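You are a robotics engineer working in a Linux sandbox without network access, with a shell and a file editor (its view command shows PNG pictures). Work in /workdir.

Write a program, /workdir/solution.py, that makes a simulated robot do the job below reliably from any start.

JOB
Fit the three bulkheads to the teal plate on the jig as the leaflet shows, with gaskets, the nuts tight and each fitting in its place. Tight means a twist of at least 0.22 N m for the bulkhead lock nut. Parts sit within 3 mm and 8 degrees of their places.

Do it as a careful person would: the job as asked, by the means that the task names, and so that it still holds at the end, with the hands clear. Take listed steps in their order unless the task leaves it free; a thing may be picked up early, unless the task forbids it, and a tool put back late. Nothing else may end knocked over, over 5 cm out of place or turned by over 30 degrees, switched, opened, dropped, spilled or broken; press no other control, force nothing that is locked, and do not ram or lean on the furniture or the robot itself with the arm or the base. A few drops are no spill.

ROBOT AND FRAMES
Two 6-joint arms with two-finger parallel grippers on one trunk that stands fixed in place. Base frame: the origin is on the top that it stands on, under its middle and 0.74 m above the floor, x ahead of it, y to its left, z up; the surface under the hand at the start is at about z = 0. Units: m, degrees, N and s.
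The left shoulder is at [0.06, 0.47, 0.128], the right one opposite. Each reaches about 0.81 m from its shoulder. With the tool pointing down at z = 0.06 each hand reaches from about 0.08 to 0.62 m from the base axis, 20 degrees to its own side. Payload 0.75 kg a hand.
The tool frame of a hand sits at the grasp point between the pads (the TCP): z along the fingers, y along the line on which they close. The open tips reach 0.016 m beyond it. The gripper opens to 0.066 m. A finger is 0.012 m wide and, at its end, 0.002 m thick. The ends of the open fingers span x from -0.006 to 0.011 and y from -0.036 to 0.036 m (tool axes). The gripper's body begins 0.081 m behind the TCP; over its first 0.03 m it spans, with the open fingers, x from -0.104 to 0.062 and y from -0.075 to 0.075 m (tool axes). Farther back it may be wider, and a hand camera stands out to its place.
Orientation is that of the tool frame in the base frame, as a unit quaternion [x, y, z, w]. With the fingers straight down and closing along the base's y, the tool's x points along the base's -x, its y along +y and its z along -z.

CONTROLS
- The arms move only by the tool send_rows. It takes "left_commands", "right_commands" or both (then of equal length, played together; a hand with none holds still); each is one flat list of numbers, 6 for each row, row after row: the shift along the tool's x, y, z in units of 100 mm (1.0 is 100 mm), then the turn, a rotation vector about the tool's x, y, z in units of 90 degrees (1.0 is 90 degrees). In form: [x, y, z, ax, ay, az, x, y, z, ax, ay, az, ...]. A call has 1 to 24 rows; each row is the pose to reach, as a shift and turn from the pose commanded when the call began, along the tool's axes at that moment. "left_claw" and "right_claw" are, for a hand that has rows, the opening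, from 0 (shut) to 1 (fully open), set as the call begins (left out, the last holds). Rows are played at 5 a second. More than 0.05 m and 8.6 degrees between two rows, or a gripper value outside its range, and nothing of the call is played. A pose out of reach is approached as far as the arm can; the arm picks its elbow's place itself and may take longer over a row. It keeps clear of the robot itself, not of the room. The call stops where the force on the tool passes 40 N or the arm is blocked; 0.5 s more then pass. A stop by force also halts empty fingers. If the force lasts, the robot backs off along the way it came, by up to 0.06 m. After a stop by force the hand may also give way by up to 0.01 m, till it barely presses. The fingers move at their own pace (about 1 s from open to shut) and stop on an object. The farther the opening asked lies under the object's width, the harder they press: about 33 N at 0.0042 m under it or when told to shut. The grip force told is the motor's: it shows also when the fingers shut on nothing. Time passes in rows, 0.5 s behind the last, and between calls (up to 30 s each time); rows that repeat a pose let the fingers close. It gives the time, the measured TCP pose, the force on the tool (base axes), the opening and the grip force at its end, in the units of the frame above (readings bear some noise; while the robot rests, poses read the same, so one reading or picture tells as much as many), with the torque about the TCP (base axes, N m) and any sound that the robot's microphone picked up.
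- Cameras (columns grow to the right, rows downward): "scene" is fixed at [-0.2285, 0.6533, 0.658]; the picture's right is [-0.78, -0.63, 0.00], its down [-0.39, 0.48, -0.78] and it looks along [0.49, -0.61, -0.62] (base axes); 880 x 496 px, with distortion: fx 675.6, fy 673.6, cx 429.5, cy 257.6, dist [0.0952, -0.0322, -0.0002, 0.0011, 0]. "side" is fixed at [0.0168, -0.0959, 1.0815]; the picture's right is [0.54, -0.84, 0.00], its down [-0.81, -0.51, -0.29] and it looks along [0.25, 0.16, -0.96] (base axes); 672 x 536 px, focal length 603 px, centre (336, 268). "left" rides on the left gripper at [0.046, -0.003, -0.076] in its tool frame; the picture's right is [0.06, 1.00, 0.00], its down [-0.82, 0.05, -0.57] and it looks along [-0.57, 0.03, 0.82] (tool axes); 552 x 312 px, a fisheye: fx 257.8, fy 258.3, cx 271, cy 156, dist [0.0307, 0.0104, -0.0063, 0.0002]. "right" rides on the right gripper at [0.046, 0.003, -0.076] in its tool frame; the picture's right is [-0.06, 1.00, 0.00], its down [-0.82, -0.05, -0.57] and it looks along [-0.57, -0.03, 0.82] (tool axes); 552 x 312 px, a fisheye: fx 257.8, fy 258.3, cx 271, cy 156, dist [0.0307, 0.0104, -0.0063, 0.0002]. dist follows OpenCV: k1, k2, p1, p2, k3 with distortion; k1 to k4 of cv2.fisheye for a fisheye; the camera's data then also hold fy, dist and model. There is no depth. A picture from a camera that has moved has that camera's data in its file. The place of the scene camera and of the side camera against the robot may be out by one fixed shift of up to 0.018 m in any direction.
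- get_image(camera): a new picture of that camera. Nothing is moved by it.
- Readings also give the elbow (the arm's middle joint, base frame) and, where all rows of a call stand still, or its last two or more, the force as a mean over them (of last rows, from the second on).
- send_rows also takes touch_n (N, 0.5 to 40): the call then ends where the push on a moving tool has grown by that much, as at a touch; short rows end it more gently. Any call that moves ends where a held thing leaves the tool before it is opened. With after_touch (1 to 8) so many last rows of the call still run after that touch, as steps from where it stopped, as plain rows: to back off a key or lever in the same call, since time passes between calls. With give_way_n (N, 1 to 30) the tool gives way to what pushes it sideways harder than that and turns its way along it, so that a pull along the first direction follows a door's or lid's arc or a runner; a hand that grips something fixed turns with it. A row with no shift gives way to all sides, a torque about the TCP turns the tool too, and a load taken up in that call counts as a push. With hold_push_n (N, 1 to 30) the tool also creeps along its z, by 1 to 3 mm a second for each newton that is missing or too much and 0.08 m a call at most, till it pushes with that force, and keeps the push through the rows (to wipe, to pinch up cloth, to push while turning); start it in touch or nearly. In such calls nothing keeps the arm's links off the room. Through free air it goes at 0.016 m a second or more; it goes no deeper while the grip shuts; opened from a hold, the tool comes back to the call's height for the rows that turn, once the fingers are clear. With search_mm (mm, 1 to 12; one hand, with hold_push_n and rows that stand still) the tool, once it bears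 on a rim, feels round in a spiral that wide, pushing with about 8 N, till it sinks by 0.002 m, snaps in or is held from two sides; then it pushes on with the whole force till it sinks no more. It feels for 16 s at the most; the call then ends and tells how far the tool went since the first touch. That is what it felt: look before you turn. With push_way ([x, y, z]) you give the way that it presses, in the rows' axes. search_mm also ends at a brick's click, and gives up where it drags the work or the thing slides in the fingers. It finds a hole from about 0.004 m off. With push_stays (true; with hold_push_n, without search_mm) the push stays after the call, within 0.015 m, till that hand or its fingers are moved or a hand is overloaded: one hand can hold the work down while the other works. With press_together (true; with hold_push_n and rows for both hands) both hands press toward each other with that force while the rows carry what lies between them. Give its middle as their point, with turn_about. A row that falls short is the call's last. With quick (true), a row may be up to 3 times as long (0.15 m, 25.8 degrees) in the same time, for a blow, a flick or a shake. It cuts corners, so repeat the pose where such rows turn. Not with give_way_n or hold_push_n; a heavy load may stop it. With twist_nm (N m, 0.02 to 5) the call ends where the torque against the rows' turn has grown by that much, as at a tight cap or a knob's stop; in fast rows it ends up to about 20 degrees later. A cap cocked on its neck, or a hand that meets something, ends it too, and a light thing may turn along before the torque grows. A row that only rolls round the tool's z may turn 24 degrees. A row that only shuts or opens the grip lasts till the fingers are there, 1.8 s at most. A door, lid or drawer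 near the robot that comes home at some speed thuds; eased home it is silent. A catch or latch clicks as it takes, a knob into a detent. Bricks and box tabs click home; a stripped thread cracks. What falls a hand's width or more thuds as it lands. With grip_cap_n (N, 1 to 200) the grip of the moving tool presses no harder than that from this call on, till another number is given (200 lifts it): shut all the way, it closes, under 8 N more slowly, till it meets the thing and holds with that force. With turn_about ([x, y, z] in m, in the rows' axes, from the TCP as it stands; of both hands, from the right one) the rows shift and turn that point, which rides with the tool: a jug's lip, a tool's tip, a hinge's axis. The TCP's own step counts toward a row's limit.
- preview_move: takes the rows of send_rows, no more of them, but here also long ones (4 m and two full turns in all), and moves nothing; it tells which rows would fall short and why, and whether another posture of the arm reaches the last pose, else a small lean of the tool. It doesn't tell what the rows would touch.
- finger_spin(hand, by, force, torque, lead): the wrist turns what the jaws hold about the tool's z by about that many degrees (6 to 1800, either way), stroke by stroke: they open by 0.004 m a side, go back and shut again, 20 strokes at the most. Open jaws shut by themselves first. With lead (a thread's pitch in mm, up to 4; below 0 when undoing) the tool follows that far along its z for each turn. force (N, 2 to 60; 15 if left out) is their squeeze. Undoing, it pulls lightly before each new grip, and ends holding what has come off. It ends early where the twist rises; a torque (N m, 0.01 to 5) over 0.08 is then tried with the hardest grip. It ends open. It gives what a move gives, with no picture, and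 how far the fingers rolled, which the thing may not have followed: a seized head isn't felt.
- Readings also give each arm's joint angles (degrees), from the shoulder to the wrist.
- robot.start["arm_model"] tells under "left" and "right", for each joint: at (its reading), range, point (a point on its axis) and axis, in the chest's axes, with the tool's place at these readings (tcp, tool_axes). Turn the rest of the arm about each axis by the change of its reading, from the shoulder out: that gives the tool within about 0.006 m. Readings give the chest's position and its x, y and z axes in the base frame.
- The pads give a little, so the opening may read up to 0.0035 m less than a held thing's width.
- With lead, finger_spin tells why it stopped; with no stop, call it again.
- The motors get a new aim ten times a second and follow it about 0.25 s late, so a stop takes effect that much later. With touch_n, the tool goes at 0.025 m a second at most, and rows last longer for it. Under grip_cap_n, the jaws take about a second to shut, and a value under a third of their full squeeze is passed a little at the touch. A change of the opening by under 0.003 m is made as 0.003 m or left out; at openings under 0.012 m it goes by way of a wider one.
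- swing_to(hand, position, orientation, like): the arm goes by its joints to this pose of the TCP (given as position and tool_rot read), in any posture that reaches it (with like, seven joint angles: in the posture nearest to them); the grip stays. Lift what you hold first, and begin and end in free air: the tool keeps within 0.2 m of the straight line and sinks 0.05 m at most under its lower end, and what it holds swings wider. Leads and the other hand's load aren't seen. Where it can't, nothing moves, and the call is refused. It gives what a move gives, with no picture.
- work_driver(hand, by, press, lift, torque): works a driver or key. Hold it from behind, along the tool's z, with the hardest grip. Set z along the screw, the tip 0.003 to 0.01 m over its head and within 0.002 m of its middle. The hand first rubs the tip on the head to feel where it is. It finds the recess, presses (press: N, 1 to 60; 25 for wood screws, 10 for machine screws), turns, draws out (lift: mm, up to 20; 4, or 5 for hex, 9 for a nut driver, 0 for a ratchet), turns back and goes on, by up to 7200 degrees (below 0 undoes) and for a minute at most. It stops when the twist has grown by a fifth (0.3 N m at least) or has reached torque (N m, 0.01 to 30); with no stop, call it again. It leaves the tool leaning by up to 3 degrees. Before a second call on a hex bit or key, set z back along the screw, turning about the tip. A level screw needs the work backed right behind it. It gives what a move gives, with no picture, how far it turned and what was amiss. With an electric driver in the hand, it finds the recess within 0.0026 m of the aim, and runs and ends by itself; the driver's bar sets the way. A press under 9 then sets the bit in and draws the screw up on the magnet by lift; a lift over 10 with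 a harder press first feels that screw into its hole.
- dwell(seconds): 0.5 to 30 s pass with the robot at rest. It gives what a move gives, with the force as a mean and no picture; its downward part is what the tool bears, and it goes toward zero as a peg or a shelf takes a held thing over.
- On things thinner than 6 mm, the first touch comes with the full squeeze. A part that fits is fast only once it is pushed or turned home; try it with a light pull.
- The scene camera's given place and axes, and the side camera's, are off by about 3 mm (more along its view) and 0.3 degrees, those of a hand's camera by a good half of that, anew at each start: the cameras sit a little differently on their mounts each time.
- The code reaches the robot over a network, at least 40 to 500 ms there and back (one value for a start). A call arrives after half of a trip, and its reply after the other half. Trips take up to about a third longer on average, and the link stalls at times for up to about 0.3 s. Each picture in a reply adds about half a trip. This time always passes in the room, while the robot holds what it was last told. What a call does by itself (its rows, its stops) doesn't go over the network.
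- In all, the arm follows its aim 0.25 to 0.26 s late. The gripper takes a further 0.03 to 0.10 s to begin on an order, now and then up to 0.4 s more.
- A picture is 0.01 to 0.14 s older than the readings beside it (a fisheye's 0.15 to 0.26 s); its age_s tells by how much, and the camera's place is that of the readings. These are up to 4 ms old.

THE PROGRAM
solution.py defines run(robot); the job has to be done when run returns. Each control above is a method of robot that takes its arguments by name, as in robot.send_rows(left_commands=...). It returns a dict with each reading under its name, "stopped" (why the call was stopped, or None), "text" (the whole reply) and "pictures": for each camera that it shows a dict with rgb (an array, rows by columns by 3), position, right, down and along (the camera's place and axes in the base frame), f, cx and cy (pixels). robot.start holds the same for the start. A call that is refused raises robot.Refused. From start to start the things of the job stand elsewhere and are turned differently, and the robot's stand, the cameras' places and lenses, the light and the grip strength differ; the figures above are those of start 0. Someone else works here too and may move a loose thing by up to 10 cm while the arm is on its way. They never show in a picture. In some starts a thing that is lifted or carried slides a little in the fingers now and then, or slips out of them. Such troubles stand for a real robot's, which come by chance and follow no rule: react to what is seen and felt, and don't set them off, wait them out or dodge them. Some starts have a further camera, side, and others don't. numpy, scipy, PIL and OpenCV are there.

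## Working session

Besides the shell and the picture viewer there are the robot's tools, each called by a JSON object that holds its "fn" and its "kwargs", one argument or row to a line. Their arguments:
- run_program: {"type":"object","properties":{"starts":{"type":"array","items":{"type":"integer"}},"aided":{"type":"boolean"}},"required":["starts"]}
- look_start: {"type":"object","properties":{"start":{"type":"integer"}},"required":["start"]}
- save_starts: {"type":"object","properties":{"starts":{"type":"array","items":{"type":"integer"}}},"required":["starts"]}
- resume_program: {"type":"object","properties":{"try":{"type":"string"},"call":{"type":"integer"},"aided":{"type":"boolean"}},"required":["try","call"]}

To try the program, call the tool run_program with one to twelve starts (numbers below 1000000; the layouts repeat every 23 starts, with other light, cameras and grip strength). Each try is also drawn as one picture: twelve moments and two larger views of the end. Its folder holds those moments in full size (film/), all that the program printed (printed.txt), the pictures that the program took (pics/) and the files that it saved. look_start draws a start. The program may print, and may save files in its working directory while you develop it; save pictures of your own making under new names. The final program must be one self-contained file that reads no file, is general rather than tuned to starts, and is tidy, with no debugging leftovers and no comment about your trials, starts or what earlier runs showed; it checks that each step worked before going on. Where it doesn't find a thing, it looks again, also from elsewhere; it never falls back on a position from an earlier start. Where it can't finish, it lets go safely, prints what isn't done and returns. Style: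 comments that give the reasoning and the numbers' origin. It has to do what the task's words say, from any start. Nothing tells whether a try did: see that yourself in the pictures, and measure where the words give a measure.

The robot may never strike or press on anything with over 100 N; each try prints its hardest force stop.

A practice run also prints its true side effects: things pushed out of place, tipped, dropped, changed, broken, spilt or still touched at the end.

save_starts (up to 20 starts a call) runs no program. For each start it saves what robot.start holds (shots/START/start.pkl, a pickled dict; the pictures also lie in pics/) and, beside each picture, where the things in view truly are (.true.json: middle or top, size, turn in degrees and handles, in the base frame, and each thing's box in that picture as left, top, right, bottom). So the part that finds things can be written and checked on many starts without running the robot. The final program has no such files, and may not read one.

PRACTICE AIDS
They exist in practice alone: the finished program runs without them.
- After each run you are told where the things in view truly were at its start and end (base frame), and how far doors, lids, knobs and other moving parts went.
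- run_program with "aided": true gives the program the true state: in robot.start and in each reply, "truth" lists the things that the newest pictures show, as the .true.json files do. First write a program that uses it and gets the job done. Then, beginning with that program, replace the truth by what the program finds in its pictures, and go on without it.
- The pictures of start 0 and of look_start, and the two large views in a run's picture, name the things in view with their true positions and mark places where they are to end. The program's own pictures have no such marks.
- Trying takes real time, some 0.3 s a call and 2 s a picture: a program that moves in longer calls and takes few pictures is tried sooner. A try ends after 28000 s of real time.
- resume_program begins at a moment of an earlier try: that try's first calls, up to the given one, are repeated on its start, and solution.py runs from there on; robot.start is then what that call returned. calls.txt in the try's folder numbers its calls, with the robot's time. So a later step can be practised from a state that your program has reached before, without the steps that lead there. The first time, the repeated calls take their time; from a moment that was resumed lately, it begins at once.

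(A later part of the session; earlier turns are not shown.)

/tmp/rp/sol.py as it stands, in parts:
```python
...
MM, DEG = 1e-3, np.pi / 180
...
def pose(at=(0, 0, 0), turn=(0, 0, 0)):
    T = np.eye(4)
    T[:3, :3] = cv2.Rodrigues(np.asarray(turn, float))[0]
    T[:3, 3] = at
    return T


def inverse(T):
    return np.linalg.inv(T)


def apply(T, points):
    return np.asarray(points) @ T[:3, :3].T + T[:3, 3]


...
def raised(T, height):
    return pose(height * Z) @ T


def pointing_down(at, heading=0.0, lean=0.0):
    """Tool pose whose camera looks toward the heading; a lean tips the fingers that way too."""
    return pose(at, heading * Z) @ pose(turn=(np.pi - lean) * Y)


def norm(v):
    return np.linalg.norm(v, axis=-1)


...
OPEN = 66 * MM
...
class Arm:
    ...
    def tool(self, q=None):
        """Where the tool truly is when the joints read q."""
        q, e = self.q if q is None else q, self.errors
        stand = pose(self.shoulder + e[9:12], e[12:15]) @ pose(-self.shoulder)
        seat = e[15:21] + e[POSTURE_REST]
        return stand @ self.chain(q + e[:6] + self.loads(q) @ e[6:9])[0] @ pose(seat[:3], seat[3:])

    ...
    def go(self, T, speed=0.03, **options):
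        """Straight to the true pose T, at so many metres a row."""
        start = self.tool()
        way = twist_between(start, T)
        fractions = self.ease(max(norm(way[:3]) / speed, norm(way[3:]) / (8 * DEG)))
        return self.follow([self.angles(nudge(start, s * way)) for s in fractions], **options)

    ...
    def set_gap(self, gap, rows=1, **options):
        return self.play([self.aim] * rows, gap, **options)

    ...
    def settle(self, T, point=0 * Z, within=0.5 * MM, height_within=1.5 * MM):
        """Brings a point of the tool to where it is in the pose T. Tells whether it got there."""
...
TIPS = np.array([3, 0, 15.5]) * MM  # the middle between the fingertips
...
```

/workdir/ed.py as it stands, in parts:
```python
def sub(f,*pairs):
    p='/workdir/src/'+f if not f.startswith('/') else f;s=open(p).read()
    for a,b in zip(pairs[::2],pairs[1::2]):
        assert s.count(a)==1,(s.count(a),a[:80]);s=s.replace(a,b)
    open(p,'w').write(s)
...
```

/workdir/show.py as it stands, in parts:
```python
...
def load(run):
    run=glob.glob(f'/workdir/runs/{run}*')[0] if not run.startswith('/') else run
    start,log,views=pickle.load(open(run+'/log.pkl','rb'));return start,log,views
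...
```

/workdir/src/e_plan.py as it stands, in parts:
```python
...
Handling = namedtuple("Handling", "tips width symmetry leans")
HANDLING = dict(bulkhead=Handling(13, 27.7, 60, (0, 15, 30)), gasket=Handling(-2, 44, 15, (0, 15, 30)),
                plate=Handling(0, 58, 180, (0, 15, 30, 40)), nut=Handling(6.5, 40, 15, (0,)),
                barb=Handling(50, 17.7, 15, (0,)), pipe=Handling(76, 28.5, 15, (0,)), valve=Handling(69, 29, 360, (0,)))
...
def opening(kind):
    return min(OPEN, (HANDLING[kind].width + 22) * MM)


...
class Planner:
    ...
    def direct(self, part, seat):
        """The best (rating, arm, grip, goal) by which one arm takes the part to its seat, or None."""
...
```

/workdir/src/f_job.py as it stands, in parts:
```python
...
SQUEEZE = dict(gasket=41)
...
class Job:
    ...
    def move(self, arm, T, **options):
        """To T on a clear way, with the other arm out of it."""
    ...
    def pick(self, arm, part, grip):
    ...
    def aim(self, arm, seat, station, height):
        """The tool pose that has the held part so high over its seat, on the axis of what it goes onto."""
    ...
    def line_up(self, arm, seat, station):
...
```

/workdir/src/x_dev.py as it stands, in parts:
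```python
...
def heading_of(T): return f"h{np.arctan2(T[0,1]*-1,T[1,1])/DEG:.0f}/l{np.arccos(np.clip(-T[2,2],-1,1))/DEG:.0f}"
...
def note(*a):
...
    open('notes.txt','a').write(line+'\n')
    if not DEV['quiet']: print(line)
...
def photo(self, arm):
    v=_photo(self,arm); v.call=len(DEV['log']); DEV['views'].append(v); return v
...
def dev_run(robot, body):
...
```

```bash
cd /workdir && cat src/e_plan.py src/f_job.py
```

```text
# ---------------------------------------------------------------- how to take and carry things

# How a kind is held: the height of the fingertips over its underside and its width there (mm),
# the turns (degrees) that look the same in its seat, and how far the hand may lean there.
# Nuts are spun and fittings pushed along the fingers, so for them it may not lean.
Handling = namedtuple("Handling", "tips width symmetry leans")
HANDLING = dict(bulkhead=Handling(13, 27.7, 60, (0, 15, 30)), gasket=Handling(-2, 44, 15, (0, 15, 30)),
                plate=Handling(0, 58, 180, (0, 15, 30, 40)), nut=Handling(6.5, 40, 15, (0,)),
                barb=Handling(50, 17.7, 15, (0,)), pipe=Handling(76, 28.5, 15, (0,)), valve=Handling(69, 29, 360, (0,)))
ROOMY = 12 * MM  # more clearance than this is not worth having


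def column(x, y, radius, top):
    """Points on the lid of an upright cylinder."""
    grid = np.mgrid[-radius:radius:0.008, -radius:radius:0.008].reshape(2, -1).T
    return np.insert(grid[norm(grid) < radius] + [x, y], 2, top, 1)


# The trunk's foot and pole, and the arms' feet and waists, as the pictures show them.
ROBOT = np.vstack([column(0, 0, 0.057, 0.04), column(0, 0, 0.04, 0.1), column(-0.02, 0, 0.03, 0.15)]
                  + [column(0.06, y, radius, top) for y in (0.47, -0.47) for radius, top in ((0.1, 0.02), (0.06, 0.15))])


def hand_boxes(gap):
    """Boxes (tool frame; least and greatest x, |y| and z) round the fingers, rail, mount and camera."""
    pad = gap / 2 / MM
    fingers = [[[-1 - 0.34 * up, pad, -200], [10 + 0.21 * up, pad + 2 + 0.4 * up, 16 - low]]
               for low, up in ((0, 10), (10, 22), (22, 40), (40, 62))]
    return np.array(fingers + [[[-35, 0, -200], [35, 75, -48]], [[-104, 0, -200], [0, 32, -81]], [[0, 0, -200], [62, 24, -60]]]) * MM


def clearance(T, boxes, obstacles):
    """How near the boxes come to an obstacle with the tool at T."""
    near = apply(inverse(T), obstacles[norm(obstacles - apply(T, -0.05 * Z)) < 0.19])
    near[:, 1] = abs(near[:, 1])
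    return min(norm(np.maximum(np.maximum(low - near, near - high), 0)).min(initial=1) for low, high in boxes)


def opening(kind):
    return min(OPEN, (HANDLING[kind].width + 22) * MM)


def grips(part, lean):
    """Tool poses in the part's frame that hold it with the fingers leaning so far from its axis."""
    if part.kind == "plate":
        spins = (0, 180)
    elif part.kind == "valve":  # the fingers keep off the handle
        spins = [side + spin for side in (0, 180) for spin in (0, -15, 15, -30, 30)]
    else:
        spins = range(0, 360, 15)
    return [pointing_down(HANDLING[part.kind].tips * MM * Z, spin * DEG, lean * DEG) @ pose(-TIPS) for spin in spins]


def turned(T, step):
    return [T @ pose(turn=turn * DEG * Z) for turn in range(0, 360, step)]


class Planner:
    """Chooses arms, grips, ways and places that keep the hand clear of everything."""

    def __init__(self, scene):
        self.scene, self.arms = scene, scene.arms
        self.ridge = 0.0  # heading of the ridge that the gaskets lie on

    def boards(self):
        """The wooden boards, taken to be as high as their pegs."""
        seen, wood, _ = self.scene.votes
        spots = TOP[(wood > 0.5 * seen) & (seen > 0)]
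        return spots[(abs(apply(inverse(self.scene.jig.T), spots)[:, :2]) > [0.15, 0.055]).any(1)] + 28 * MM * Z

    def obstacles(self, but=(), boards=True):
        parts = [part for part in [self.scene.jig] + self.scene.built + self.scene.loose if part and part not in but]
        return np.vstack([ROBOT, self.scene.leaflet] + [part.points() for part in parts] + ([self.boards()] if boards and self.scene.jig else []))

    @staticmethod
    def rater(arm, kind, obstacles):
        """A function that rates tool poses: by their clearance, less a little for awkward postures."""
        boxes, known = hand_boxes(opening(kind)), {}
        body = np.array([[x, y, box_[1, 2]] for box_ in boxes[4:] for x in box_[:, 0] for y in (box_[1, 1], -box_[1, 1])])

        def rate(T):
            key = (T + 1e-7).round(4).tobytes()
            if key not in known:
                known[key] = -1
                if arm.reaches(T) and arm.reaches(raised(T, 0.045)) and apply(T, body)[:, 2].min() > 10 * MM:
                    q = arm.unchain(T)
                    room = min(clearance(T, boxes, obstacles), ROOMY)
                    awkward = (q[5] / (150 * DEG)) ** 2 + (q[3] / (60 * DEG)) ** 2 + (arm.wrist(q)[0] / 0.55) ** 6
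                    known[key] = room / ROOMY - 0.1 * awkward if room > 2 * MM else -1
            return known[key]
        return rate

    def pickups(self, arm, part, lean):
        """Rated grips by which the arm can take the part where it lies."""
        on_board = part.kind in LEVELS and part.T[2, 3] > 10 * MM
        if part.kind == "gasket" and on_board:
            part.T = pose(part.T[:3, 3], self.ridge * Z)
        rate, rated = self.rater(arm, part.kind, self.obstacles([part], not on_board)), []
        for grip in grips(part, lean):
            T = part.T @ grip
            across_ridge = part.kind != "gasket" or not on_board or abs(grip[1, 1]) > 0.999
            if abs(T[2, 1]) < np.sin(12 * DEG) and T[2, 2] < -np.cos(47 * DEG) and across_ridge and rate(T) > -1:
                rated.append((rate(T), grip))
        return sorted(rated, key=lambda entry: -entry[0])

    def seat_rater(self, arm, part):
        low = [self.scene.jig] + [other for other in self.scene.built if other.kind not in FITTINGS]
        return self.rater(arm, part.kind, self.obstacles([part] + low, False))

    def direct(self, part, seat):
        """The best (rating, arm, grip, goal) by which one arm takes the part to its seat, or None."""
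        options, goals = [], turned(seat, HANDLING[part.kind].symmetry)
        for arm in self.arms if upright(part) else ():
            rate = self.seat_rater(arm, part)
            for lean in HANDLING[part.kind].leans:
                for rating, grip in self.pickups(arm, part, lean):
                    options += [(rating + rate(goal @ grip) - lean / 50, arm, grip, goal) for goal in goals if rate(goal @ grip) > -1]
        return max(options, key=lambda option: option[0], default=None)

    def spots(self, part):
        """Bare places on the table between the arms, the roomiest first."""
        seen, _, bare = self.scene.votes
        obstacles = self.obstacles([part])
        blocked = np.vstack([obstacles[obstacles[:, 2] < 0.1], TOP[(bare < 0.3 * seen) | (seen == 0)]])[:, :2]
        spots = np.mgrid[0.06:0.42:0.015, -0.24:0.25:0.015, 0:1].reshape(3, -1).T
        room = cKDTree(blocked).query(spots[:, :2])[0]
        order = np.argsort(0.15 * abs(spots[:, 1]) - np.minimum(room, 0.06))
        return spots[order][room[order] > 33 * MM]

    def relay(self, part, seat):
        """Like direct, but to a spot where the part then stands for an arm that reaches the seat."""
        spots, obstacles = self.spots(part), self.obstacles([part])
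        for lean in (0, 15, 30) if upright(part) else (45, 55, -45, 65, -55, 75):
            options = []
            for arm in self.arms:
                pickups, rate = self.pickups(arm, part, lean)[:6], self.rater(arm, part.kind, obstacles)
                for spot in spots if pickups else ():
                    takers = [other for other in self.arms if all(other.reaches(pointing_down(at + 0.13 * Z, -other.side)) for at in (spot, seat[:3, 3]))]
                    ways = [(rating + rate(goal @ grip), arm, grip, goal) for rating, grip in (pickups if takers else ())
                            for goal in turned(pose(spot), 30) if rate(goal @ grip) > 0.3]
                    best = max(ways, key=lambda option: option[0], default=None)
                    if best:
                        options.append(best)
                        break
            if options:
                return max(options, key=lambda option: option[0])
        return None

    def way(self, arm, T):
        """The lowest route to T that keeps the hand and its load clear, or else the clearest."""
        boxes, obstacles, rated = hand_boxes(OPEN), self.obstacles(), []
        if arm.held:
            load = apply(arm.hold, arm.held.cloud)
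            boxes = np.r_[boxes, [[[load[:, 0].min(), 0, -0.2], [load[:, 0].max(), abs(load[:, 1]).max(), load[:, 2].max()]]]]
        for height in np.arange(0.08, 0.32, 0.03):
            for reach in (0.6, 0.42, 0.33):
                route = arm.route(T, height, reach)
                room = min((clearance(arm.tool(q), boxes, obstacles) for q in route[1]), default=1)
                if room > 22 * MM:
                    return route
                rated.append((room, route))
        return max(rated, key=lambda entry: entry[0])[1]


# ---------------------------------------------------------------- the job

# Heights (mm) over the table of each kind's underside: where it first meets its seat, and where it ends.
ENTRY = dict(bulkhead=24, gasket=50, plate=50, nut=50, barb=50, pipe=50, valve=50)
SEATED = dict(bulkhead=18, gasket=26, plate=30, nut=38, barb=21, pipe=24, valve=24)
SQUEEZE = dict(gasket=41)


class Lost(Trouble):
    """A part is not where it should be."""

    def __init__(self, part):
        super().__init__(f"the {part.kind} is not where it should be")
        self.part = part


class Job:
    def __init__(self, robot):
        self.robot = robot
        self.arms = [Arm(robot, "left"), Arm(robot, "right")]
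        self.scene = Scene(robot, self.arms)
        self.planner = Planner(self.scene)
        self.parked, self.vantages = set(), {}

    # -- getting about

    def move(self, arm, T, **options):
        """To T on a clear way, with the other arm out of it."""
        for other in self.arms:
            if other is not arm:
                self.park(other)
        self.parked.discard(arm)
        if not arm.travel(self.planner.way(arm, T), **options):
            raise Trouble(f"the {arm.name} arm was stopped on its way")

    def park(self, arm):
        if arm not in self.parked:
            arm.travel(self.planner.way(arm, pointing_down([0.3, 0.5 * arm.side, 0.25], 0)))
            self.parked.add(arm)

    # -- looking round

    def vantage_points(self, arm):
        """Poses 0.26 m up, the spots of the table that the arm serves, and which pose shows which."""
        if arm not in self.vantages:
            spots = np.mgrid[-0.05:0.52:0.02, -0.02:0.66:0.02, 0:1].reshape(3, -1).T * [1, arm.side, 1]
            spots = spots[in_reach_zone(spots) & (norm((spots - arm.shoulder)[:, :2]) < 0.6)]
            corners = spots[:, None] + np.array([[25, 25, 0], [-25, -25, 0], [-25, 25, 0], [25, -25, 0], [15, 15, 95], [-15, -15, 95]]) * MM
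            poses, shown = [], []
            for x, y, heading in np.mgrid[0.02:0.36:0.08, 0.08:0.6:0.08, -150:91:30].reshape(3, -1).T:
                T = pointing_down([x, y * arm.side, 0.26], heading * arm.side * DEG)
                if arm.reaches(T) and min(np.hypot(x, y), np.hypot(x - 0.06, y - 0.47)) > 0.19 and abs(arm.unchain(T)[5]) < 130 * DEG:
                    arm.sight.T = T @ arm.mount
                    seen = arm.sight.shows(arm.sight.project(corners.reshape(-1, 3))).reshape(len(spots), -1).all(1)
                    poses.append(T)
                    shown.append(seen & (norm(spots - arm.sight.eye) < 0.45))
            self.vantages[arm] = poses, spots, np.array(shown), np.zeros(len(poses))
        return self.vantages[arm]

    def sweep(self, arm, count, near=None):
        """Pictures that together show the arm's side of the table, or the part of it near a point.

        Poses that were used before count less, so that a second sweep looks from elsewhere."""
        poses, spots, shown, used = self.vantage_points(arm)
        wanted = np.ones(len(spots)) if near is None else np.exp(-(norm((spots - near)[:, :2]) / 0.1) ** 2)
        chosen, views = [], []
        for _ in range(count):
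            best = np.argmax(shown @ wanted / (1 + used))
            used[best] += 1
            wanted[shown[best]] *= 0.2
            chosen.append(poses[best])
        while chosen:
            T = chosen.pop(int(np.argmin([abs(arm.angles(T) - arm.q).max() for T in chosen])))
            self.move(arm, T, gap=OPEN)
            views.append(self.scene.photo(arm))
        return views

    def take_in(self, views):
        scene = self.scene
        for view in views:
            if not scene.jig:
                scene.find_jig(view)
        if not scene.jig:
            raise Trouble("the jig is not to be seen")
        for view in views:
            scene.place(view)
            scene.calibrate(view)
        for view in views:
            scene.place(view)
            scene.vote(view)
        if not len(scene.leaflet):
            scene.leaflet = find_leaflet(views)[1]
        scene.notice(views)
        on_ridge = np.array([part.T[:2, 3] for part in scene.loose if part.kind == "gasket" and part.T[2, 3] > 10 * MM])
        if len(on_ridge) > 1:
            along = np.linalg.svd(on_ridge - on_ridge.mean(0))[2][0]
            self.planner.ridge = np.arctan2(along[1], along[0])

    def survey(self):
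        self.take_in([view for arm in self.arms for view in self.sweep(arm, 9)])

    # -- handling

    def look_for(self, kind, near=None):
        """Looks ever wider until as many of the kind are known as there should be."""
        scene = self.scene
        for count in (2, 3) if near is not None else ():
            if kind in scene.missing():
                self.take_in(self.sweep(min(self.arms, key=lambda arm: norm(arm.shoulder - near)), count, near))
        for _ in range(3):
            if kind in scene.missing():
                self.survey()

    def look_closely(self, arm, part):
        """Learns the part's place exactly, or raises Lost if it is no longer about where it was."""
        scene, view = self.scene, self.scene.photo(arm)
        scene.loose.remove(part)
        found = scene.recognise(view, part)
        if not found or found[0].kind != part.kind or found[0].score < 0.8 * part.fair:
            scene.notice([view])
            raise Lost(part)
        part.T = found[0].T
        scene.learn(view, [part])
        scene.loose.append(part.seen_in(view))

    def pick(self, arm, part, grip):
        handling, back = HANDLING[part.kind], -(part.height - HANDLING[part.kind].tips * MM + 12 * MM)
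        self.move(arm, part.T @ grip @ pose((back - 0.035) * Z), gap=OPEN)
        for stand_off in (back, 0):
            self.look_closely(arm, part)
            if stand_off == 0:
                arm.settle(part.T @ grip @ pose(back * Z), TIPS, 1 * MM, 2.5 * MM)
            arm.go(part.T @ grip @ pose(stand_off * Z), 0.012, gap=opening(part.kind) if stand_off == 0 else None)
        arm.settle(part.T @ grip, TIPS, 1 * MM, 1.2 * MM)
        arm.set_gap(SQUEEZE.get(part.kind, 0) * MM, 5)
        note("gripped", part.kind, arm.gap * 1e3, arm.reply[arm.name + "_finger_force"], (inverse(part.T @ grip) @ arm.tool())[:3, 3] * 1e3)
        hold = inverse(arm.tool()) @ part.T
        hold[1, 3] -= apply(hold, handling.tips * MM * Z)[1]  # the pads have centred it
        arm.held, arm.hold = part, hold
        self.scene.loose.remove(part)
        arm.go(raised(arm.tool(), 0.03), 0.01)
        self.scene.in_hand(self.scene.photo(arm), True)

    def seat(self, kind, station):
        """Stations count from the left. The jig's x points to the right, so the robot is at its -y."""
        return pose([STATIONS[station] * MM, 0, SEATED[kind] * MM], {"valve": -90 * DEG}.get(kind, 0) * Z)

    def aim(self, arm, seat, station, height):
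        """The tool pose that has the held part so high over its seat, on the axis of what it goes onto."""
        scene, part = self.scene, arm.held
        goal = scene.jig.T @ seat
        guide = [other for other in scene.built if other.kind == ("nut" if part.kind in FITTINGS else "bulkhead")]
        if part.kind == "plate":
            goal[:2, 3] = np.mean([other.T[:2, 3] for other in guide], 0)
        elif part.kind != "bulkhead":
            goal[:2, 3] = min(guide, key=lambda other: norm((other.T - goal)[:2, 3])).T[:2, 3]
        goal[2, 3] = height
        return goal @ inverse(arm.hold)

    def line_up(self, arm, seat, station):
        scene, part = self.scene, arm.held
        self.move(arm, self.aim(arm, seat, station, (ENTRY[part.kind] + 25) * MM))
        for k in range(5):
            view = scene.photo(arm)
            seen = scene.calibrate(view)
            if k == 0:
                scene.in_hand(view)
            T, point = self.aim(arm, seat, station, (ENTRY[part.kind] + 4) * MM), arm.hold[:3, 3]
            off = twist_between(arm.tool() @ arm.hold, T @ arm.hold)
            note("line up", seen, view.score, part.score, off / np.repeat([MM, DEG], 3))
            if k and norm(off[:2]) < 0.5 * MM and abs(off[5]) < 1 * DEG:
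                return
            if k == 0:
                arm.go(T, 0.01)
            arm.settle(T, point, 0.35 * MM)

    def put(self, arm, seat, station):
        scene, part = self.scene, arm.held
        self.line_up(arm, seat, station)
        self.insert(arm, seat, station)
        arm.set_gap(opening(part.kind) - 12 * MM, 3)
        arm.held, part.seat = None, seat
        if part.kind == "bulkhead":  # no light gets into the gap round it
            scene.jig.solids = scene.jig.solids + [Solid("black", 18, 18.1, hexagon(46, STATIONS[station]))]
        part.T = scene.jig.T @ seat
        arm.go(arm.tool() @ pose(-0.03 * Z), 0.01)
        view = self.look_aslant(arm, part)
        scene.trial(view, part, 12, np.array([0.8 * MM, 0.8 * MM, 4 * MM, 1 * DEG, 1 * DEG, 2 * DEG]))
        note("placed", part.kind, part.score, twist_between(scene.jig.T @ seat, part.T) / np.repeat([MM, DEG], 3))
        scene.built.append(part)

    def look_aslant(self, arm, part):
        """A picture of a part on the jig from 35 degrees off its axis, which shows its height and tilt."""
        rate, poses = self.planner.rater(arm, "plate", self.planner.obstacles()), []
        for heading in np.arange(0, 360, 30) * DEG:
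            poses.append(pointing_down(part.centre(), heading) @ pose([0.05, 0, -0.065 - part.height / 4]))
        self.move(arm, max(poses, key=lambda T: rate(T) - 0.1 * norm(twist_between(arm.tool(), T)[3:])), gap=OPEN)
        view = self.scene.photo(arm)
        self.scene.calibrate(view)
        return view

    def insert(self, arm, seat, station):
        part = arm.held
        depth = (arm.tool() @ arm.hold)[2, 3] - (SEATED[part.kind] + {"gasket": 4}.get(part.kind, 0)) * MM
        T = raised(arm.tool(), -depth)
        arm.go(T, 0.004)
        note("inserted", twist_between(T, arm.tool()) / np.repeat([MM, DEG], 3), arm.reply[arm.name + "_contact_force"])

    def set_down(self, arm, goal):
        part = arm.held
        self.move(arm, raised(goal, 0.025) @ inverse(arm.hold))
        self.scene.in_hand(self.scene.photo(arm))
        arm.go(raised(goal, -1.5 * MM) @ inverse(arm.hold), 0.005)
        note("set down", twist_between(goal, arm.tool() @ arm.hold) / np.repeat([MM, DEG], 3))
        arm.set_gap(opening(part.kind) - 8 * MM, 3)
        part.T, arm.held = goal, None
        self.scene.loose.append(part)
        arm.go(arm.tool() @ pose(-(part.height - HANDLING[part.kind].tips * MM + 15 * MM) * Z), 0.01)

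    def fit_part(self, kind, station):
        for _ in range(5):
            try:
                if not any(part.kind == kind for part in self.scene.loose):
                    self.look_for(kind)
                return self.bring(kind, station)
            except Lost as lost:
                note("lost", lost.part.kind, lost.part.centre())
                self.look_for(kind, lost.part.centre())
        raise Trouble("too many tries")

    def bring(self, kind, station):
        scene, seat = self.scene, self.seat(kind, station)
        for _ in range(4):
            parts = sorted((part for part in scene.loose if part.kind == kind), key=lambda part: norm(part.centre() - (scene.jig.T @ seat)[:3, 3]))
            plans = [(plan, part) for part in parts if part.score > 0.7 or len(parts) < 2 for plan in [self.planner.direct(part, scene.jig.T @ seat)] if plan]
            if plans:
                (rating, arm, grip, goal), part = max(plans, key=lambda entry: entry[0][0])
                note("direct", kind, station, arm.name, rating, part.T[:3, 3], heading_of(part.T @ grip), heading_of(goal @ grip))
                seat = inverse(scene.jig.T) @ goal
                self.pick(arm, part, grip)
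                return self.put(arm, seat, station)
            for part in parts:
                plan = self.planner.relay(part, scene.jig.T @ seat)
                if plan:
                    rating, arm, grip, goal = plan
                    note("relay", kind, station, arm.name, rating, part.T[:3, 3], goal[:3, 3], heading_of(part.T @ grip), heading_of(goal @ grip))
                    self.pick(arm, part, grip)
                    self.set_down(arm, goal)
                    break
            else:
                raise Trouble(f"no way to bring a {kind}")


STEPS = ([("bulkhead", k) for k in range(3)] + [("gasket", k) for k in range(3)] + [("plate", 1)]
         + [("nut", k) for k in range(3)] + [(kind, k) for k, kind in enumerate(FITTINGS)])
```

```bash
cd /workdir && cat src/x_dev.py src/x5.py src/x7.py mk.py show.py replay.py ed.py dev.py; ls runs
```

```text
# ================================================================ development hooks
import pickle, traceback, gzip
np.set_printoptions(precision=1, suppress=True, linewidth=200)
DEV = dict(log=[], views=[], job=None, quiet=True)
def heading_of(T): return f"h{np.arctan2(T[0,1]*-1,T[1,1])/DEG:.0f}/l{np.arccos(np.clip(-T[2,2],-1,1))/DEG:.0f}"
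def fmt(a):
    if isinstance(a,(float,np.floating)): return f"{a:.2f}"
    if isinstance(a,(np.ndarray,list)):
        a=np.asarray(a,float); return '['+' '.join(f"{x:.3f}" if len(a)==3 and abs(a).max()<.7 and abs(a).max()>.05 and abs(a[2])<.2 else f"{x:.1f}" for x in a)+']'
    return str(a)
def note(*a):
    line=f"#{len(DEV['log'])+DEV.get('base',0)} p{len(DEV['views'])-1} "+' '.join(fmt(x) for x in a)
    open('notes.txt','a').write(line+'\n')
    if not DEV['quiet']: print(line)
class Recorder:
    def __init__(s, robot): s.robot=robot; s.start=robot.start; s.Refused=robot.Refused
    def __getattr__(s, name):
        def call(**k):
            try: r=getattr(s.robot,name)(**k)
            except s.robot.Refused as e:
                DEV['log'].append((name,k,str(e))); raise
            DEV['log'].append((name,k,r))
            if r.get('stopped'): note('STOP',name,r['stopped'])
            return r
        return call
def flush():
    if DEV['views'] and not hasattr(DEV['views'][-1],'snap'):
        v=DEV['views'][-1]; v.snap=(v.T.copy(),[(p.kind,p.T.copy(),p.score) for p in DEV['job'].scene.everything()])
_photo=Scene.photo
def photo(self, arm):
    v=_photo(self,arm); v.call=len(DEV['log']); DEV['views'].append(v); return v
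Scene.photo=photo
_play=Arm.play
def play(self,*a,**k): flush(); return _play(self,*a,**k)
Arm.play=play
def dump(robot):
    flush()
    pickle.dump((robot.start,DEV['log'],[(v.call,v.arm.name,v.q,v.gap,getattr(v,'snap',None),v.arm.mount) for v in DEV['views']]),open('log.pkl','wb'))
ARM_STATE=('errors','extra_lag','q','gap','aim','aim_known','mount','given_mount','hold')
def checkpoint(job,label):
    P=lambda p:p and {k:v for k,v in vars(p).items() if k in('kind','T','score','distance','seat')}
    S=job.scene
    st=dict(arms=[{**{k:getattr(a,k) for k in ARM_STATE},'held':P(a.held),'parked':a in job.parked} for a in job.arms],jig=P(S.jig),loose=[P(p) for p in S.loose],built=[P(p) for p in S.built],
            leaflet=S.leaflet,votes=S.votes.astype(np.uint8),doubt=S.doubt,ridge=job.planner.ridge,label=label,pictures={h:p for h,p in job.robot.start['pictures'].items() if h in('left','right')})
    pickle.dump(st,open(f'ck{len(DEV["log"])+DEV.get("base",0)}.pkl','wb'))
_fit_part=Job.fit_part
def fit_part(self,*a):
    checkpoint(self,a);note('==',*a);return _fit_part(self,*a)
Job.fit_part=fit_part
CHECKPOINT=None
def dev_run(robot, body):
    robot=Recorder(robot)
    if CHECKPOINT:
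        import base64
        st=pickle.loads(gzip.decompress(base64.b64decode(CHECKPOINT[1])));DEV['base']=CHECKPOINT[0]
        robot.start={**st['readings'],**robot.start,'pictures':st['pictures']}
    DEV['job']=job=Job(robot);DEV['label']=None
    if CHECKPOINT:
        def P(d):
            if d: p=Part(d['kind'],d['T']);vars(p).update(d);return p
        for a,d in zip(job.arms,st['arms']):
            for k in ARM_STATE: setattr(a,k,d[k])
            a.held=P(d['held'])
            if d['parked']: job.parked.add(a)
        S=job.scene;S.jig=P(st['jig']);S.loose=[P(d) for d in st['loose']];S.built=[P(d) for d in st['built']]
        S.jig.solids=S.jig.solids+[Solid('black',18,18.1,hexagon(46,x)) for x in STATIONS[:len(S.built)]]
        S.leaflet,S.votes,S.doubt,job.planner.ridge,DEV['label']=st['leaflet'],st['votes'].astype(float),st['doubt'],st['ridge'],st['label']
    try: body(job)
    except Exception: print(traceback.format_exc()[-500:]);open('notes.txt','a').write(traceback.format_exc())
    checkpoint(job,None);dump(robot)
def body(job):
    if not job.scene.jig:
        job.survey();note('missing',str(job.scene.missing()),len(job.scene.loose))
    for kind,k in STEPS[len(job.scene.built):7]: job.fit_part(kind,k)
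def run(robot): dev_run(robot,body)
def tr(view,name='gasket'):
    r=DEV['log'][view.call-1][2];c=view.arm.tool()[:3,3]
    t=[t for t in r.get('truth',[]) if name in t['name'] and 'board' not in t['name']]
    t=min(t,key=lambda t:norm(np.array(t['centre'])-c)) if t else None
    return t and (t['centre'],t['size'],t['tilt'])
def body(job):
    S=job.scene;part=max([p for p in S.loose if p.kind=='gasket'],key=lambda p:p.T[1,3])
    r,arm,grip,goal=job.planner.direct(part,S.jig.T@job.seat('gasket',0))
    job.move(arm,raised(part.T@grip,.04),gap=OPEN);job.look_closely(arm,part)
    for tips,gaps in ((0,(39,36,33)),(-3,(41,39,36))):
      for g in gaps:
        arm.go(raised(part.T@grip,.018),.01);job.look_closely(arm,part)
        T=raised(part.T@grip,tips*MM);arm.go(T,.01);arm.settle(T,TIPS,.7*MM,.7*MM);arm.set_gap(g*MM,5)
        note(tips,g,arm.gap*1e3,arm.reply[arm.name+'_finger_force'],(arm.tool()-T)[:3,3]*1e3);S.photo(arm)
        arm.go(raised(T,.008),.004);v=S.photo(arm);note(str(tr(v)))
        arm.go(T,.004);arm.set_gap(OPEN,3)
def run(robot): dev_run(robot,body)
# mk.py xN [RUN CALL] : builds solution.py, with the state saved at that call of that run
import sys,glob,pickle,gzip,base64
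code=''.join(open(f).read() for f in sorted(glob.glob('src/[a-h]_*.py')))+open('src/x_dev.py').read()+open(f'src/{sys.argv[1]}.py').read()
if sys.argv[2:]:
    run=glob.glob(f'runs/{sys.argv[2]}*')[0];st=pickle.load(open(f'{run}/ck{sys.argv[3]}.pkl','rb'))
    st['readings']={k:v for k,v in pickle.load(open(run+'/log.pkl','rb'))[0].items() if k.startswith(('left_','right_'))}
    code+=f"\nCHECKPOINT=({sys.argv[3]},{base64.b64encode(gzip.compress(pickle.dumps(st)))!r})\n";print(run,st['label'])
open('solution.py','w').write(code);compile(code,'s','exec')
# show.py RUN idx,idx,... [scale] [cols] [crop x0,y0,x1,y1] 
from dev import *
exec(source())
def load(run):
    run=glob.glob(f'/workdir/runs/{run}*')[0] if not run.startswith('/') else run
    start,log,views=pickle.load(open(run+'/log.pkl','rb'));return start,log,views
def view_of(start,log,entry):
    call,name,q,gap,snap=entry[:5]
    a=Arm(types.SimpleNamespace(start=start),name);a.gap=gap;pic=log[call-1][2]['pictures'][name]
    a.mount=inverse(a.chain(a.q)[0])@camera_pose(start['pictures'][name])
    if name not in MOUNTS.setdefault(id(start),{}):
        a.given_mount=a.mount;a.gap=OPEN;Scene.find_mount(View(start['pictures'][name],a,a.q,a.mount));MOUNTS[id(start)][name]=a.mount;a.gap=gap
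    a.mount=entry[5] if len(entry)>5 else MOUNTS[id(start)][name]
    v=View(pic,a,q,a.mount);parts=[];v.truth=log[call-1][2].get('truth')
    if snap:
        v.T=snap[0]
        for k,T,sc in snap[1]: p=Part(k,T);p.score=sc;parts.append(p)
    return v,parts
MOUNTS={}
if __name__=='__main__':
    start,log,views=load(sys.argv[1]);ims=[];sc=float(sys.argv[3]) if len(sys.argv)>3 else 1
    idx=[int(i) for i in sys.argv[2].split(',')]
    for i in idx:
        v,parts=view_of(start,log,views[i])
        if 'g' in sys.argv[6:]: v.light=v.light**.55
        im=draw(v,parts if 'r' not in sys.argv[6:] else [],scale=sc,text=False)
        if len(sys.argv)>5 and sys.argv[5]!='-': x0,y0,x1,y1=[int(int(z)*sc) for z in sys.argv[5].split(',')];im=im[y0:y1,x0:x1].copy()
        ims.append(im)
    mont(ims,'v/a.png',int(sys.argv[4]) if len(sys.argv)>4 else 3,1,[str(i) for i in idx])
# replay.py RUN xN : runs the present code against the recorded replies as long as the calls agree in kind
from dev import *
import os
run=glob.glob(f'/workdir/runs/{sys.argv[1]}*')[0];start,log,_=pickle.load(open(run+'/log.pkl','rb'))
code=source()+open('/workdir/src/x_dev.py').read()+open(f'/workdir/src/{sys.argv[2]}.py').read()
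os.makedirs('/tmp/rp',exist_ok=True);os.chdir('/tmp/rp');open('sol.py','w').write(code);exec(compile(code,'/tmp/rp/sol.py','exec'))
class Refused(Exception): pass
class Fake:
    def __init__(s): s.start=start;s.i=0;s.Refused=Refused
    def __getattr__(s,name):
        def call(**k):
            if s.i>=len(log) or log[s.i][0]!=name: raise SystemExit(f'diverged at {s.i}')
            s.i+=1;r=log[s.i-1][2]
            if isinstance(r,str): raise Refused(r)
            return r
        return call
try: run(Fake())
except SystemExit as e: print(e);dump(types.SimpleNamespace(start=start))
def sub(f,*pairs):
    p='/workdir/src/'+f if not f.startswith('/') else f;s=open(p).read()
    for a,b in zip(pairs[::2],pairs[1::2]):
        assert s.count(a)==1,(s.count(a),a[:80]);s=s.replace(a,b)
    open(p,'w').write(s)
def between(f,a,b,new):
    p='/workdir/src/'+f;s=open(p).read();i=s.index(a);j=s.index(b,i+1) if b else len(s);open(p,'w').write(s[:i]+new+s[j:])
import pickle,types,time,glob,sys,numpy as np,cv2
from mont import mont
from lay import things
np.set_printoptions(precision=2,suppress=True,linewidth=180)
NAMES={'bulkhead plate':'plate','small bulkhead':'bulkhead','bulkhead gasket':'gasket','drain valve':'valve','overflow pipe':'pipe','return barb':'barb','bulkhead lock nut':'nut','bulkhead leaflet':'leaflet','gasket board':'gboard','fitting board':'fboard','plate rest':'rest'}
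def truth(s):
    T={(t['name'],tuple(np.round(t['centre'],2))):t for t in things(s%23)+(things(s%23+23) if s%23+23<40 else [])}
    return [(NAMES[t['name']],np.array(t['centre']),t) for t in T.values() if t['name'] in NAMES]
def source(): return ''.join(open(f).read() for f in sorted(glob.glob('/workdir/src/[a-h]_*.py')))
def bgr(view): return np.clip(255*view.light**(1/2.2),0,255).astype(np.uint8)[...,::-1].copy()
def draw(view,parts,others=None,scale=1,text=True):
    im=cv2.resize(bgr(view),None,fx=scale,fy=scale,interpolation=cv2.INTER_CUBIC)
    for p in parts:
        e=view.outline(p,parts if others is None else others)
        for u in e['pixel']: cv2.circle(im,tuple((((u+.5)*scale-.5)*16).astype(int)),10,(0,255,0),-1,cv2.LINE_AA,4)
        if len(e) and text: cv2.putText(im,f'{p.kind[:3]}{p.score:.2f}',tuple((e['pixel'].mean(0)*scale+[8,0]).astype(int)),0,.4,(255,0,255),1)
    return im
003_start3
004_start0
005_start0
005_start3
005_start5
006_start23
007_start0
007_start4
008_start1
008_start2
008_start7
009_start0
009_start15
009_start9
010_start1
010_start12
010_start15
010_start17
010_start2
010_start3
010_start7
010_start9
011_start1
012_start1
013_start1
014_start1
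015_start1
```

```bash
cd /workdir && python - <<'E'
from ed import *
sub('e_plan.py',
"gasket=Handling(-2, 44, 15, (0, 15, 30)),","gasket=Handling(0.5, 7.5, 15, (0, 15, 30)),",
"""    return min(OPEN, (HANDLING[kind].width + 22) * MM)""","""    return min(OPEN, (HANDLING[kind].width + (11 if kind == "gasket" else 22)) * MM)""",
"""    return [pointing_down(HANDLING[part.kind].tips * MM * Z, spin * DEG, lean * DEG) @ pose(-TIPS) for spin in spins]""",
"""    # A gasket goes oval between the fingers, so it is taken by its wall, with one finger inside.
    return [pointing_down(HANDLING[part.kind].tips * MM * Z, spin * DEG, lean * DEG) @ pose(aside * Y - TIPS)
            for spin in spins for aside in ((WALL, -WALL) if part.kind == "gasket" else (0,))]""",
"ROOMY = 12","WALL = 18 * MM  # from a gasket's middle to the middle of its wall\nROOMY = 12")
sub('f_job.py',"arm.set_gap(SQUEEZE.get(part.kind, 0) * MM, 5)","arm.set_gap(0, 5)","SQUEEZE = dict(gasket=41)\n","",
"hold[1, 3] -= apply(hold, handling.tips * MM * Z)[1]","hold[1, 3] -= apply(hold @ grip, TIPS)[1]",
"arm.settle(part.T @ grip, TIPS, 1 * MM, 1.2 * MM)","arm.settle(part.T @ grip, TIPS, 1 * MM, (0.6 if part.kind == \"gasket\" else 1.2) * MM)")
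E
cat >> src/x_dev.py <<'E'
def tr(view,name='gasket',full=False):
    r=DEV['log'][view.call-1][2];c=view.arm.tool()[:3,3]
    t=[t for t in r.get('truth',[]) if NAMES.get(t['name'])==name]
    t=min(t,key=lambda t:norm(np.array(t['centre'])-c)) if t else None
    return t and (str(t) if full else f"{name} {t['centre']} tilt {t.get('tilt')} yaw {t.get('turn',t.get('yaw'))}")
NAMES={'bulkhead plate':'plate','small bulkhead':'bulkhead','bulkhead gasket':'gasket','drain valve':'valve','overflow pipe':'pipe','return barb':'barb','bulkhead lock nut':'nut'}
E
cat > src/x8.py <<'E'
def body(job):
    S=job.scene
    for k,off in enumerate(([0,0],[0,2],[2,0])):
        seat=job.seat('gasket',k)
        plans=[(p,part) for part in S.loose if part.kind=='gasket' for p in [job.planner.direct(part,S.jig.T@seat)] if p]
        (r,arm,grip,goal),part=max(plans,key=lambda e:e[0][0])
        note('plan',k,arm.name,r,heading_of(part.T@grip),heading_of(goal@grip))
        seat=inverse(S.jig.T)@goal
        job.pick(arm,part,grip);note(tr(DEV['views'][-1]),(arm.hold[:3,3]-TIPS)*1e3)
        job.line_up(arm,seat,k)
        far=np.sign(arm.hold[1,3])
        T=job.aim(arm,seat,k,50*MM)@pose([off[0]*MM,far*off[1]*MM,0]);T=raised(T,50.7*MM-apply(T,TIPS)[2])
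        arm.go(T,.004);arm.settle(T,arm.hold[:3,3],.4*MM,.6*MM)
        v=S.photo(arm);note('low',(arm.tool()-T)[:3,3]*1e3,tr(v),tr(v,'bulkhead'))
        arm.set_gap(opening('gasket'),3);arm.held=None
        v=S.photo(arm);note('open',tr(v))
        T=T@pose([0,-far*(6.5+off[1])*MM,0]);arm.go(T,.002)
        v=S.photo(arm);note('swept',(arm.tool()-T)[:3,3]*1e3,tr(v))
        arm.go(raised(T,.03),.01);part.seat=seat;part.T=S.jig.T@seat;S.built.append(part)
def run(robot): dev_run(robot,body)
E
python mk.py x8 014 127
```

```text
runs/014_start1 ('gasket', 0)
```

{"fn": "resume_program", "kwargs": {
  "try": "014_start1",
  "call": 127,
  "aided": true
}}

```text
start 1: the program ran to its end; ended at 404 s after 76 calls; force stops 0; side effects: none; picture: runs/016_start1/film.png
truly, at the start (base frame, m): bulkhead plate middle [0.193, 0.333, 0.024], turned -95.0 degrees; small bulkhead middle [0.044, 0.118, 0.016], turned 116.0 degrees; bulkhead gasket middle [0.264, 0.078, 0.019], turned -94.0 degrees; small bulkhead middle [0.328, 0.153, 0.016], turned -93.0 degrees; bulkhead gasket middle [0.26, 0.008, 0.019], turned -94.0 degrees; small bulkhead middle [0.329, 0.301, 0.016], turned 3.0 degrees; bulkhead gasket middle [0.255, -0.062, 0.019], turned -94.0 degrees; drain valve middle [0.41, -0.297, 0.044], turned 104.0 degrees; overflow pipe middle [0.132, -0.359, 0.048], turned 140.0 degrees; return barb middle [0.281, -0.418, 0.037], turned -34.0 degrees; bulkhead lock nut middle [0.023, -0.265, 0.008], turned 172.0 degrees; bulkhead lock nut middle [0.09, -0.104, 0.008], turned 158.0 degrees; bulkhead lock nut middle [0.319, -0.207, 0.008], turned -73.0 degrees; bulkhead leaflet middle [0.487, 0.096, 0.133], turned -94.0 degrees; gasket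 board middle [0.26, 0.008, 0.009], turned -94.0 degrees; fitting board middle [0.225, -0.28, 0.014], turned -90.0 degrees
truly, at the end (base frame, m): bulkhead plate middle [0.193, 0.333, 0.024], turned -95.0 degrees; small bulkhead middle [0.157, 0.0, 0.034], turned 90.0 degrees; bulkhead gasket middle [0.157, 0.085, 0.051], turned -86.0 degrees; small bulkhead middle [0.158, -0.086, 0.034], turned -150.0 degrees; bulkhead gasket middle [0.158, -0.085, 0.05], turned -94.0 degrees; small bulkhead middle [0.158, 0.085, 0.034], turned -31.0 degrees; bulkhead gasket middle [0.158, 0.001, 0.049], turned -76.0 degrees; drain valve middle [0.41, -0.297, 0.044], turned 104.0 degrees; overflow pipe middle [0.132, -0.359, 0.048], turned 140.0 degrees; return barb middle [0.281, -0.418, 0.037], turned -34.0 degrees; bulkhead lock nut middle [0.023, -0.265, 0.008], turned 172.0 degrees; bulkhead lock nut middle [0.09, -0.104, 0.008], turned 158.0 degrees; bulkhead lock nut middle [0.319, -0.207, 0.008], turned -73.0 degrees; gasket board middle [0.26, 0.008, 0.009], turned -94.0 degrees; fitting board middle [0.225, -0.28, 0.014], turned -90.0 degrees; plate rest middle [0.193, 0.333, 0.01], turned -95.0 degrees
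```

```bash
cd /workdir && cat runs/016*/notes.txt | cut -c1-190
```

```text
#127 p-1 plan 0 left 1.96 h-93/l0 h-90/l0
#133 p1 gripped gasket 6.70 30.20 [0.171 -0.011 -0.183]
#135 p2 hold 0.17 0.93 [0.7 -0.1 1.1 0.1 -0.4 -0.0]
#135 p2 gasket [0.265, 0.079, 0.049] tilt 0 yaw -90.0 [0.6 17.9 1.8]
#138 p3 line up True 0.63 0.74 [-0.2 -1.1 -21.7 0.1 0.1 0.2]
#142 p4 line up True 0.66 0.74 [-0.3 0.4 0.6 -0.2 -0.0 0.1]
#146 p5 low [-0.063 0.211 -0.028] gasket [0.158, 0.085, 0.051] tilt 1 yaw -86.0 bulkhead [0.158, 0.085, 0.035] tilt 0 yaw -30.0
#148 p6 open gasket [0.158, 0.085, 0.051] tilt 1 yaw -86.0
#150 p7 swept [0.2 0.5 0.5] gasket [0.157, 0.085, 0.051] tilt 1 yaw -86.0
#151 p7 plan 1 right 1.92 h87/l0 h105/l0
#161 p9 gripped gasket 6.70 30.30 [-0.7 -0.1 -0.9]
#163 p10 hold 0.77 0.96 [-0.0 -0.2 -0.0 0.0 -0.5 -0.0]
#163 p10 gasket [0.255, -0.063, 0.049] tilt 0 yaw -95.0 [0.8 -18.2 1.4]
#166 p11 line up True 0.53 0.75 [-1.9 4.1 -22.2 -0.2 0.1 -0.1]
#168 p12 line up True 0.61 0.75 [0.5 0.3 1.3 -0.1 -0.1 0.1]
#170 p13 line up True 0.57 0.75 [0.2 -0.1 1.0 -0.3 -0.1 0.0]
#174 p14 low [-0.1 -0.1 0.6] gasket [0.159, 0.001, 0.052] tilt 1 yaw -76.0 bulkhead [0.158, 0.0, 0.034] tilt 0 yaw 90.0
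#176 p15 open gasket [0.159, 0.001, 0.049] tilt 6 yaw -76.0
#178 p16 swept [0.456 0.348 0.107] gasket [0.157, 0.001, 0.05] tilt 5 yaw -76.0
#179 p16 plan 2 right 1.91 h87/l0 h90/l0
#189 p18 gripped gasket 6.70 29.70 [-0.5 0.3 0.3]
#191 p19 hold 0.47 0.89 [0.4 -0.2 0.2 0.2 -0.4 0.0]
#191 p19 gasket [0.259, 0.007, 0.049] tilt 1 yaw -94.0 [0.9 -18.2 0.4]
#194 p20 hold 0.41 0.86 [-0.7 -0.1 0.3 0.1 -0.8 -0.0]
#194 p20 line up True 0.47 0.86 [-1.0 -0.1 -21.7 -0.8 0.1 0.1]
#196 p21 line up True 0.42 0.86 [-0.1 0.4 0.4 0.1 0.2 0.1]
#198 p22 low [-0.1 0.3 0.4] gasket [0.158, -0.085, 0.051] tilt 1 yaw -96.0 bulkhead [0.158, -0.085, 0.034] tilt 0 yaw -150.0
#200 p23 open gasket [0.158, -0.085, 0.05] tilt 4 yaw -94.0
#202 p24 swept [0.5 0.0 0.3] gasket [0.158, -0.085, 0.05] tilt 4 yaw -94.0
```

```bash
cd /workdir && python show.py 016 5,6,7,14,15,16,22,23,24 2 3 170,70,380,230 r && python - <<'E'
import pickle
s,log,v=pickle.load(open('runs/016_start1/log.pkl','rb'))
for i in (18,19,20,21,22): 
    print(log[i][0],log[i][2]['text'][:420].replace('\n',' | '))
E
```

```text
get_image taken
send_rows t: 305.0 | left_position: [0.1427, 0.0841, 0.0679] | left_tool_rot: [0.724, 0.689, 0.009, -0.005] | left_contact_force: [-0.6, -2.0, 0.6] | left_mean force: [-0.04, -2.41, 0.1] | left_torque: [0.31, -0.02, 0.01] | left_finger_gap: 0.0187 | left_finger_force: 0.0 | left_joint angles: [78.2, 14.2, 0.0, 102.9, -0.6, 64.0, -14.4] | left_elbow: [0.0869, 0.3421, 0.404] | right_position: [0.2899, -0.5069, 0.2482] | right_tool_rot: [-0.008, 1.0, 
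get_image taken
send_rows t: 308.1 | left_position: [0.1362, 0.0851, 0.0682] | left_tool_rot: [0.724, 0.689, 0.011, -0.006] | left_contact_force: [-0.1, 6.7, -3.2] | left_torque: [-0.37, -0.04, -0.02] | left_finger_gap: 0.0187 | left_finger_force: 0.0 | left_joint angles: [79.1, 13.9, 0.0, 103.3, -0.7, 64.1, -13.4] | left_elbow: [0.0841, 0.3429, 0.405] | right_position: [0.2899, -0.5069, 0.2482] | right_tool_rot: [-0.008, 1.0, -0.018, -0.014] | right_contact_force
get_image taken
```

View /workdir/v/a.png

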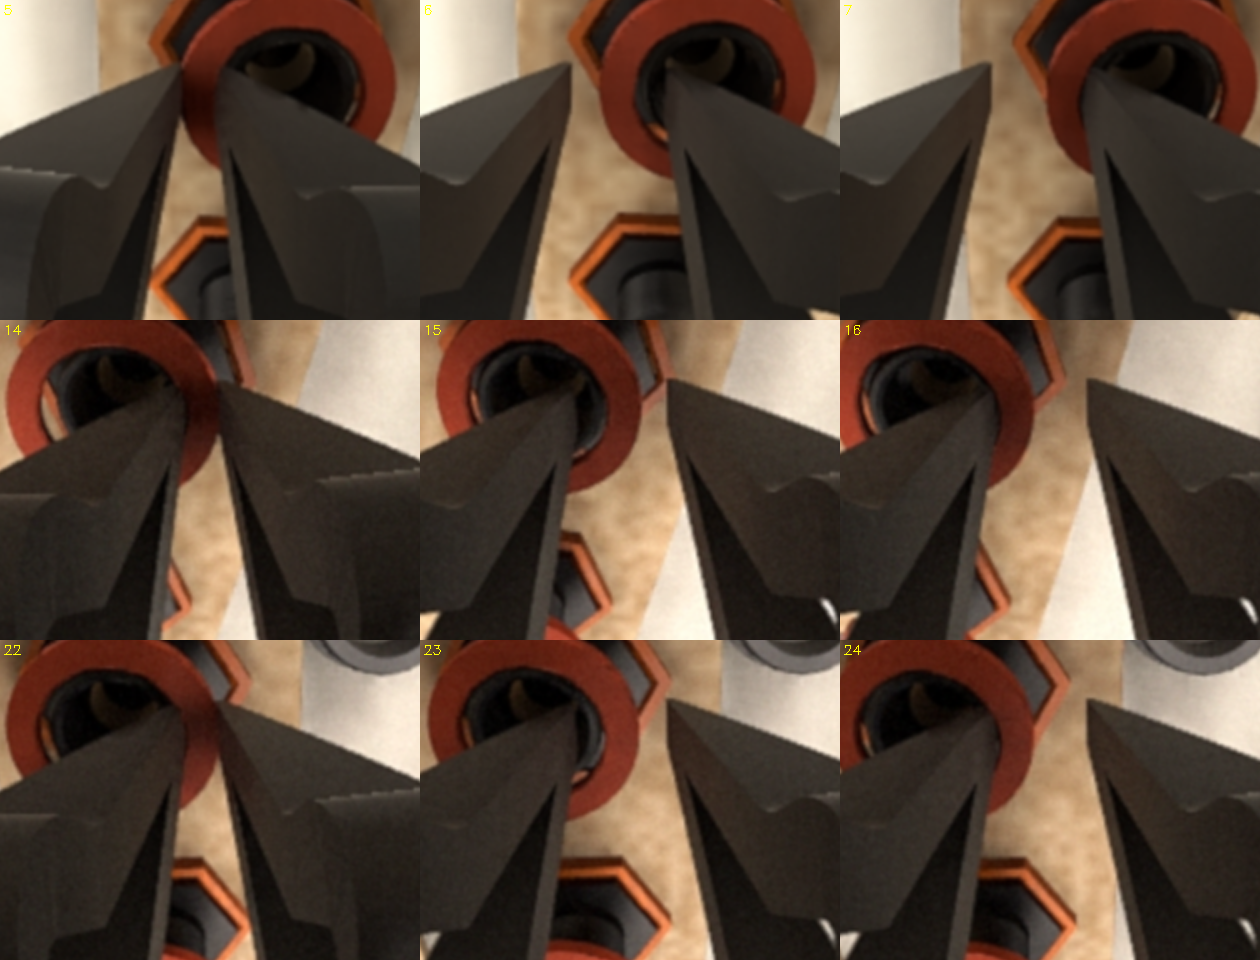

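```bash
cd /workdir && ls runs/016*/ck* && cat > src/x9.py <<'E'
def body(job):
    S=job.scene
    for k in (2,1,0):
        arm=job.arms[0 if k==0 else 1];b=S.built[k]
        T=pointing_down([*b.T[:2,3],.058],(-90 if k==0 else 90)*DEG)@pose(-TIPS-2*MM*X)
        job.move(arm,raised(T,.015),gap=33*MM);arm.go(T,.01);arm.settle(T,TIPS,.5*MM,1*MM)
        for z in (51,46,40,34,30,27):
            G=raised(T,(z-58)*MM);arm.go(G,.003)
            v=S.photo(arm);note(k,z,(arm.tool()-G)[:3,3]*1e3,arm.reply[arm.name+'_contact_force'],tr(v))
        arm.go(raised(T,.01),.01)
def run(robot): dev_run(robot,body)
E
sed -i "s/for x in STATIONS\[:len(S.built)\]/for x in STATIONS[:min(3,len(S.built))]/" src/x_dev.py; python mk.py x9 016 203
```

```text
runs/016_start1/ck203.pkl
runs/016_start1 None
```

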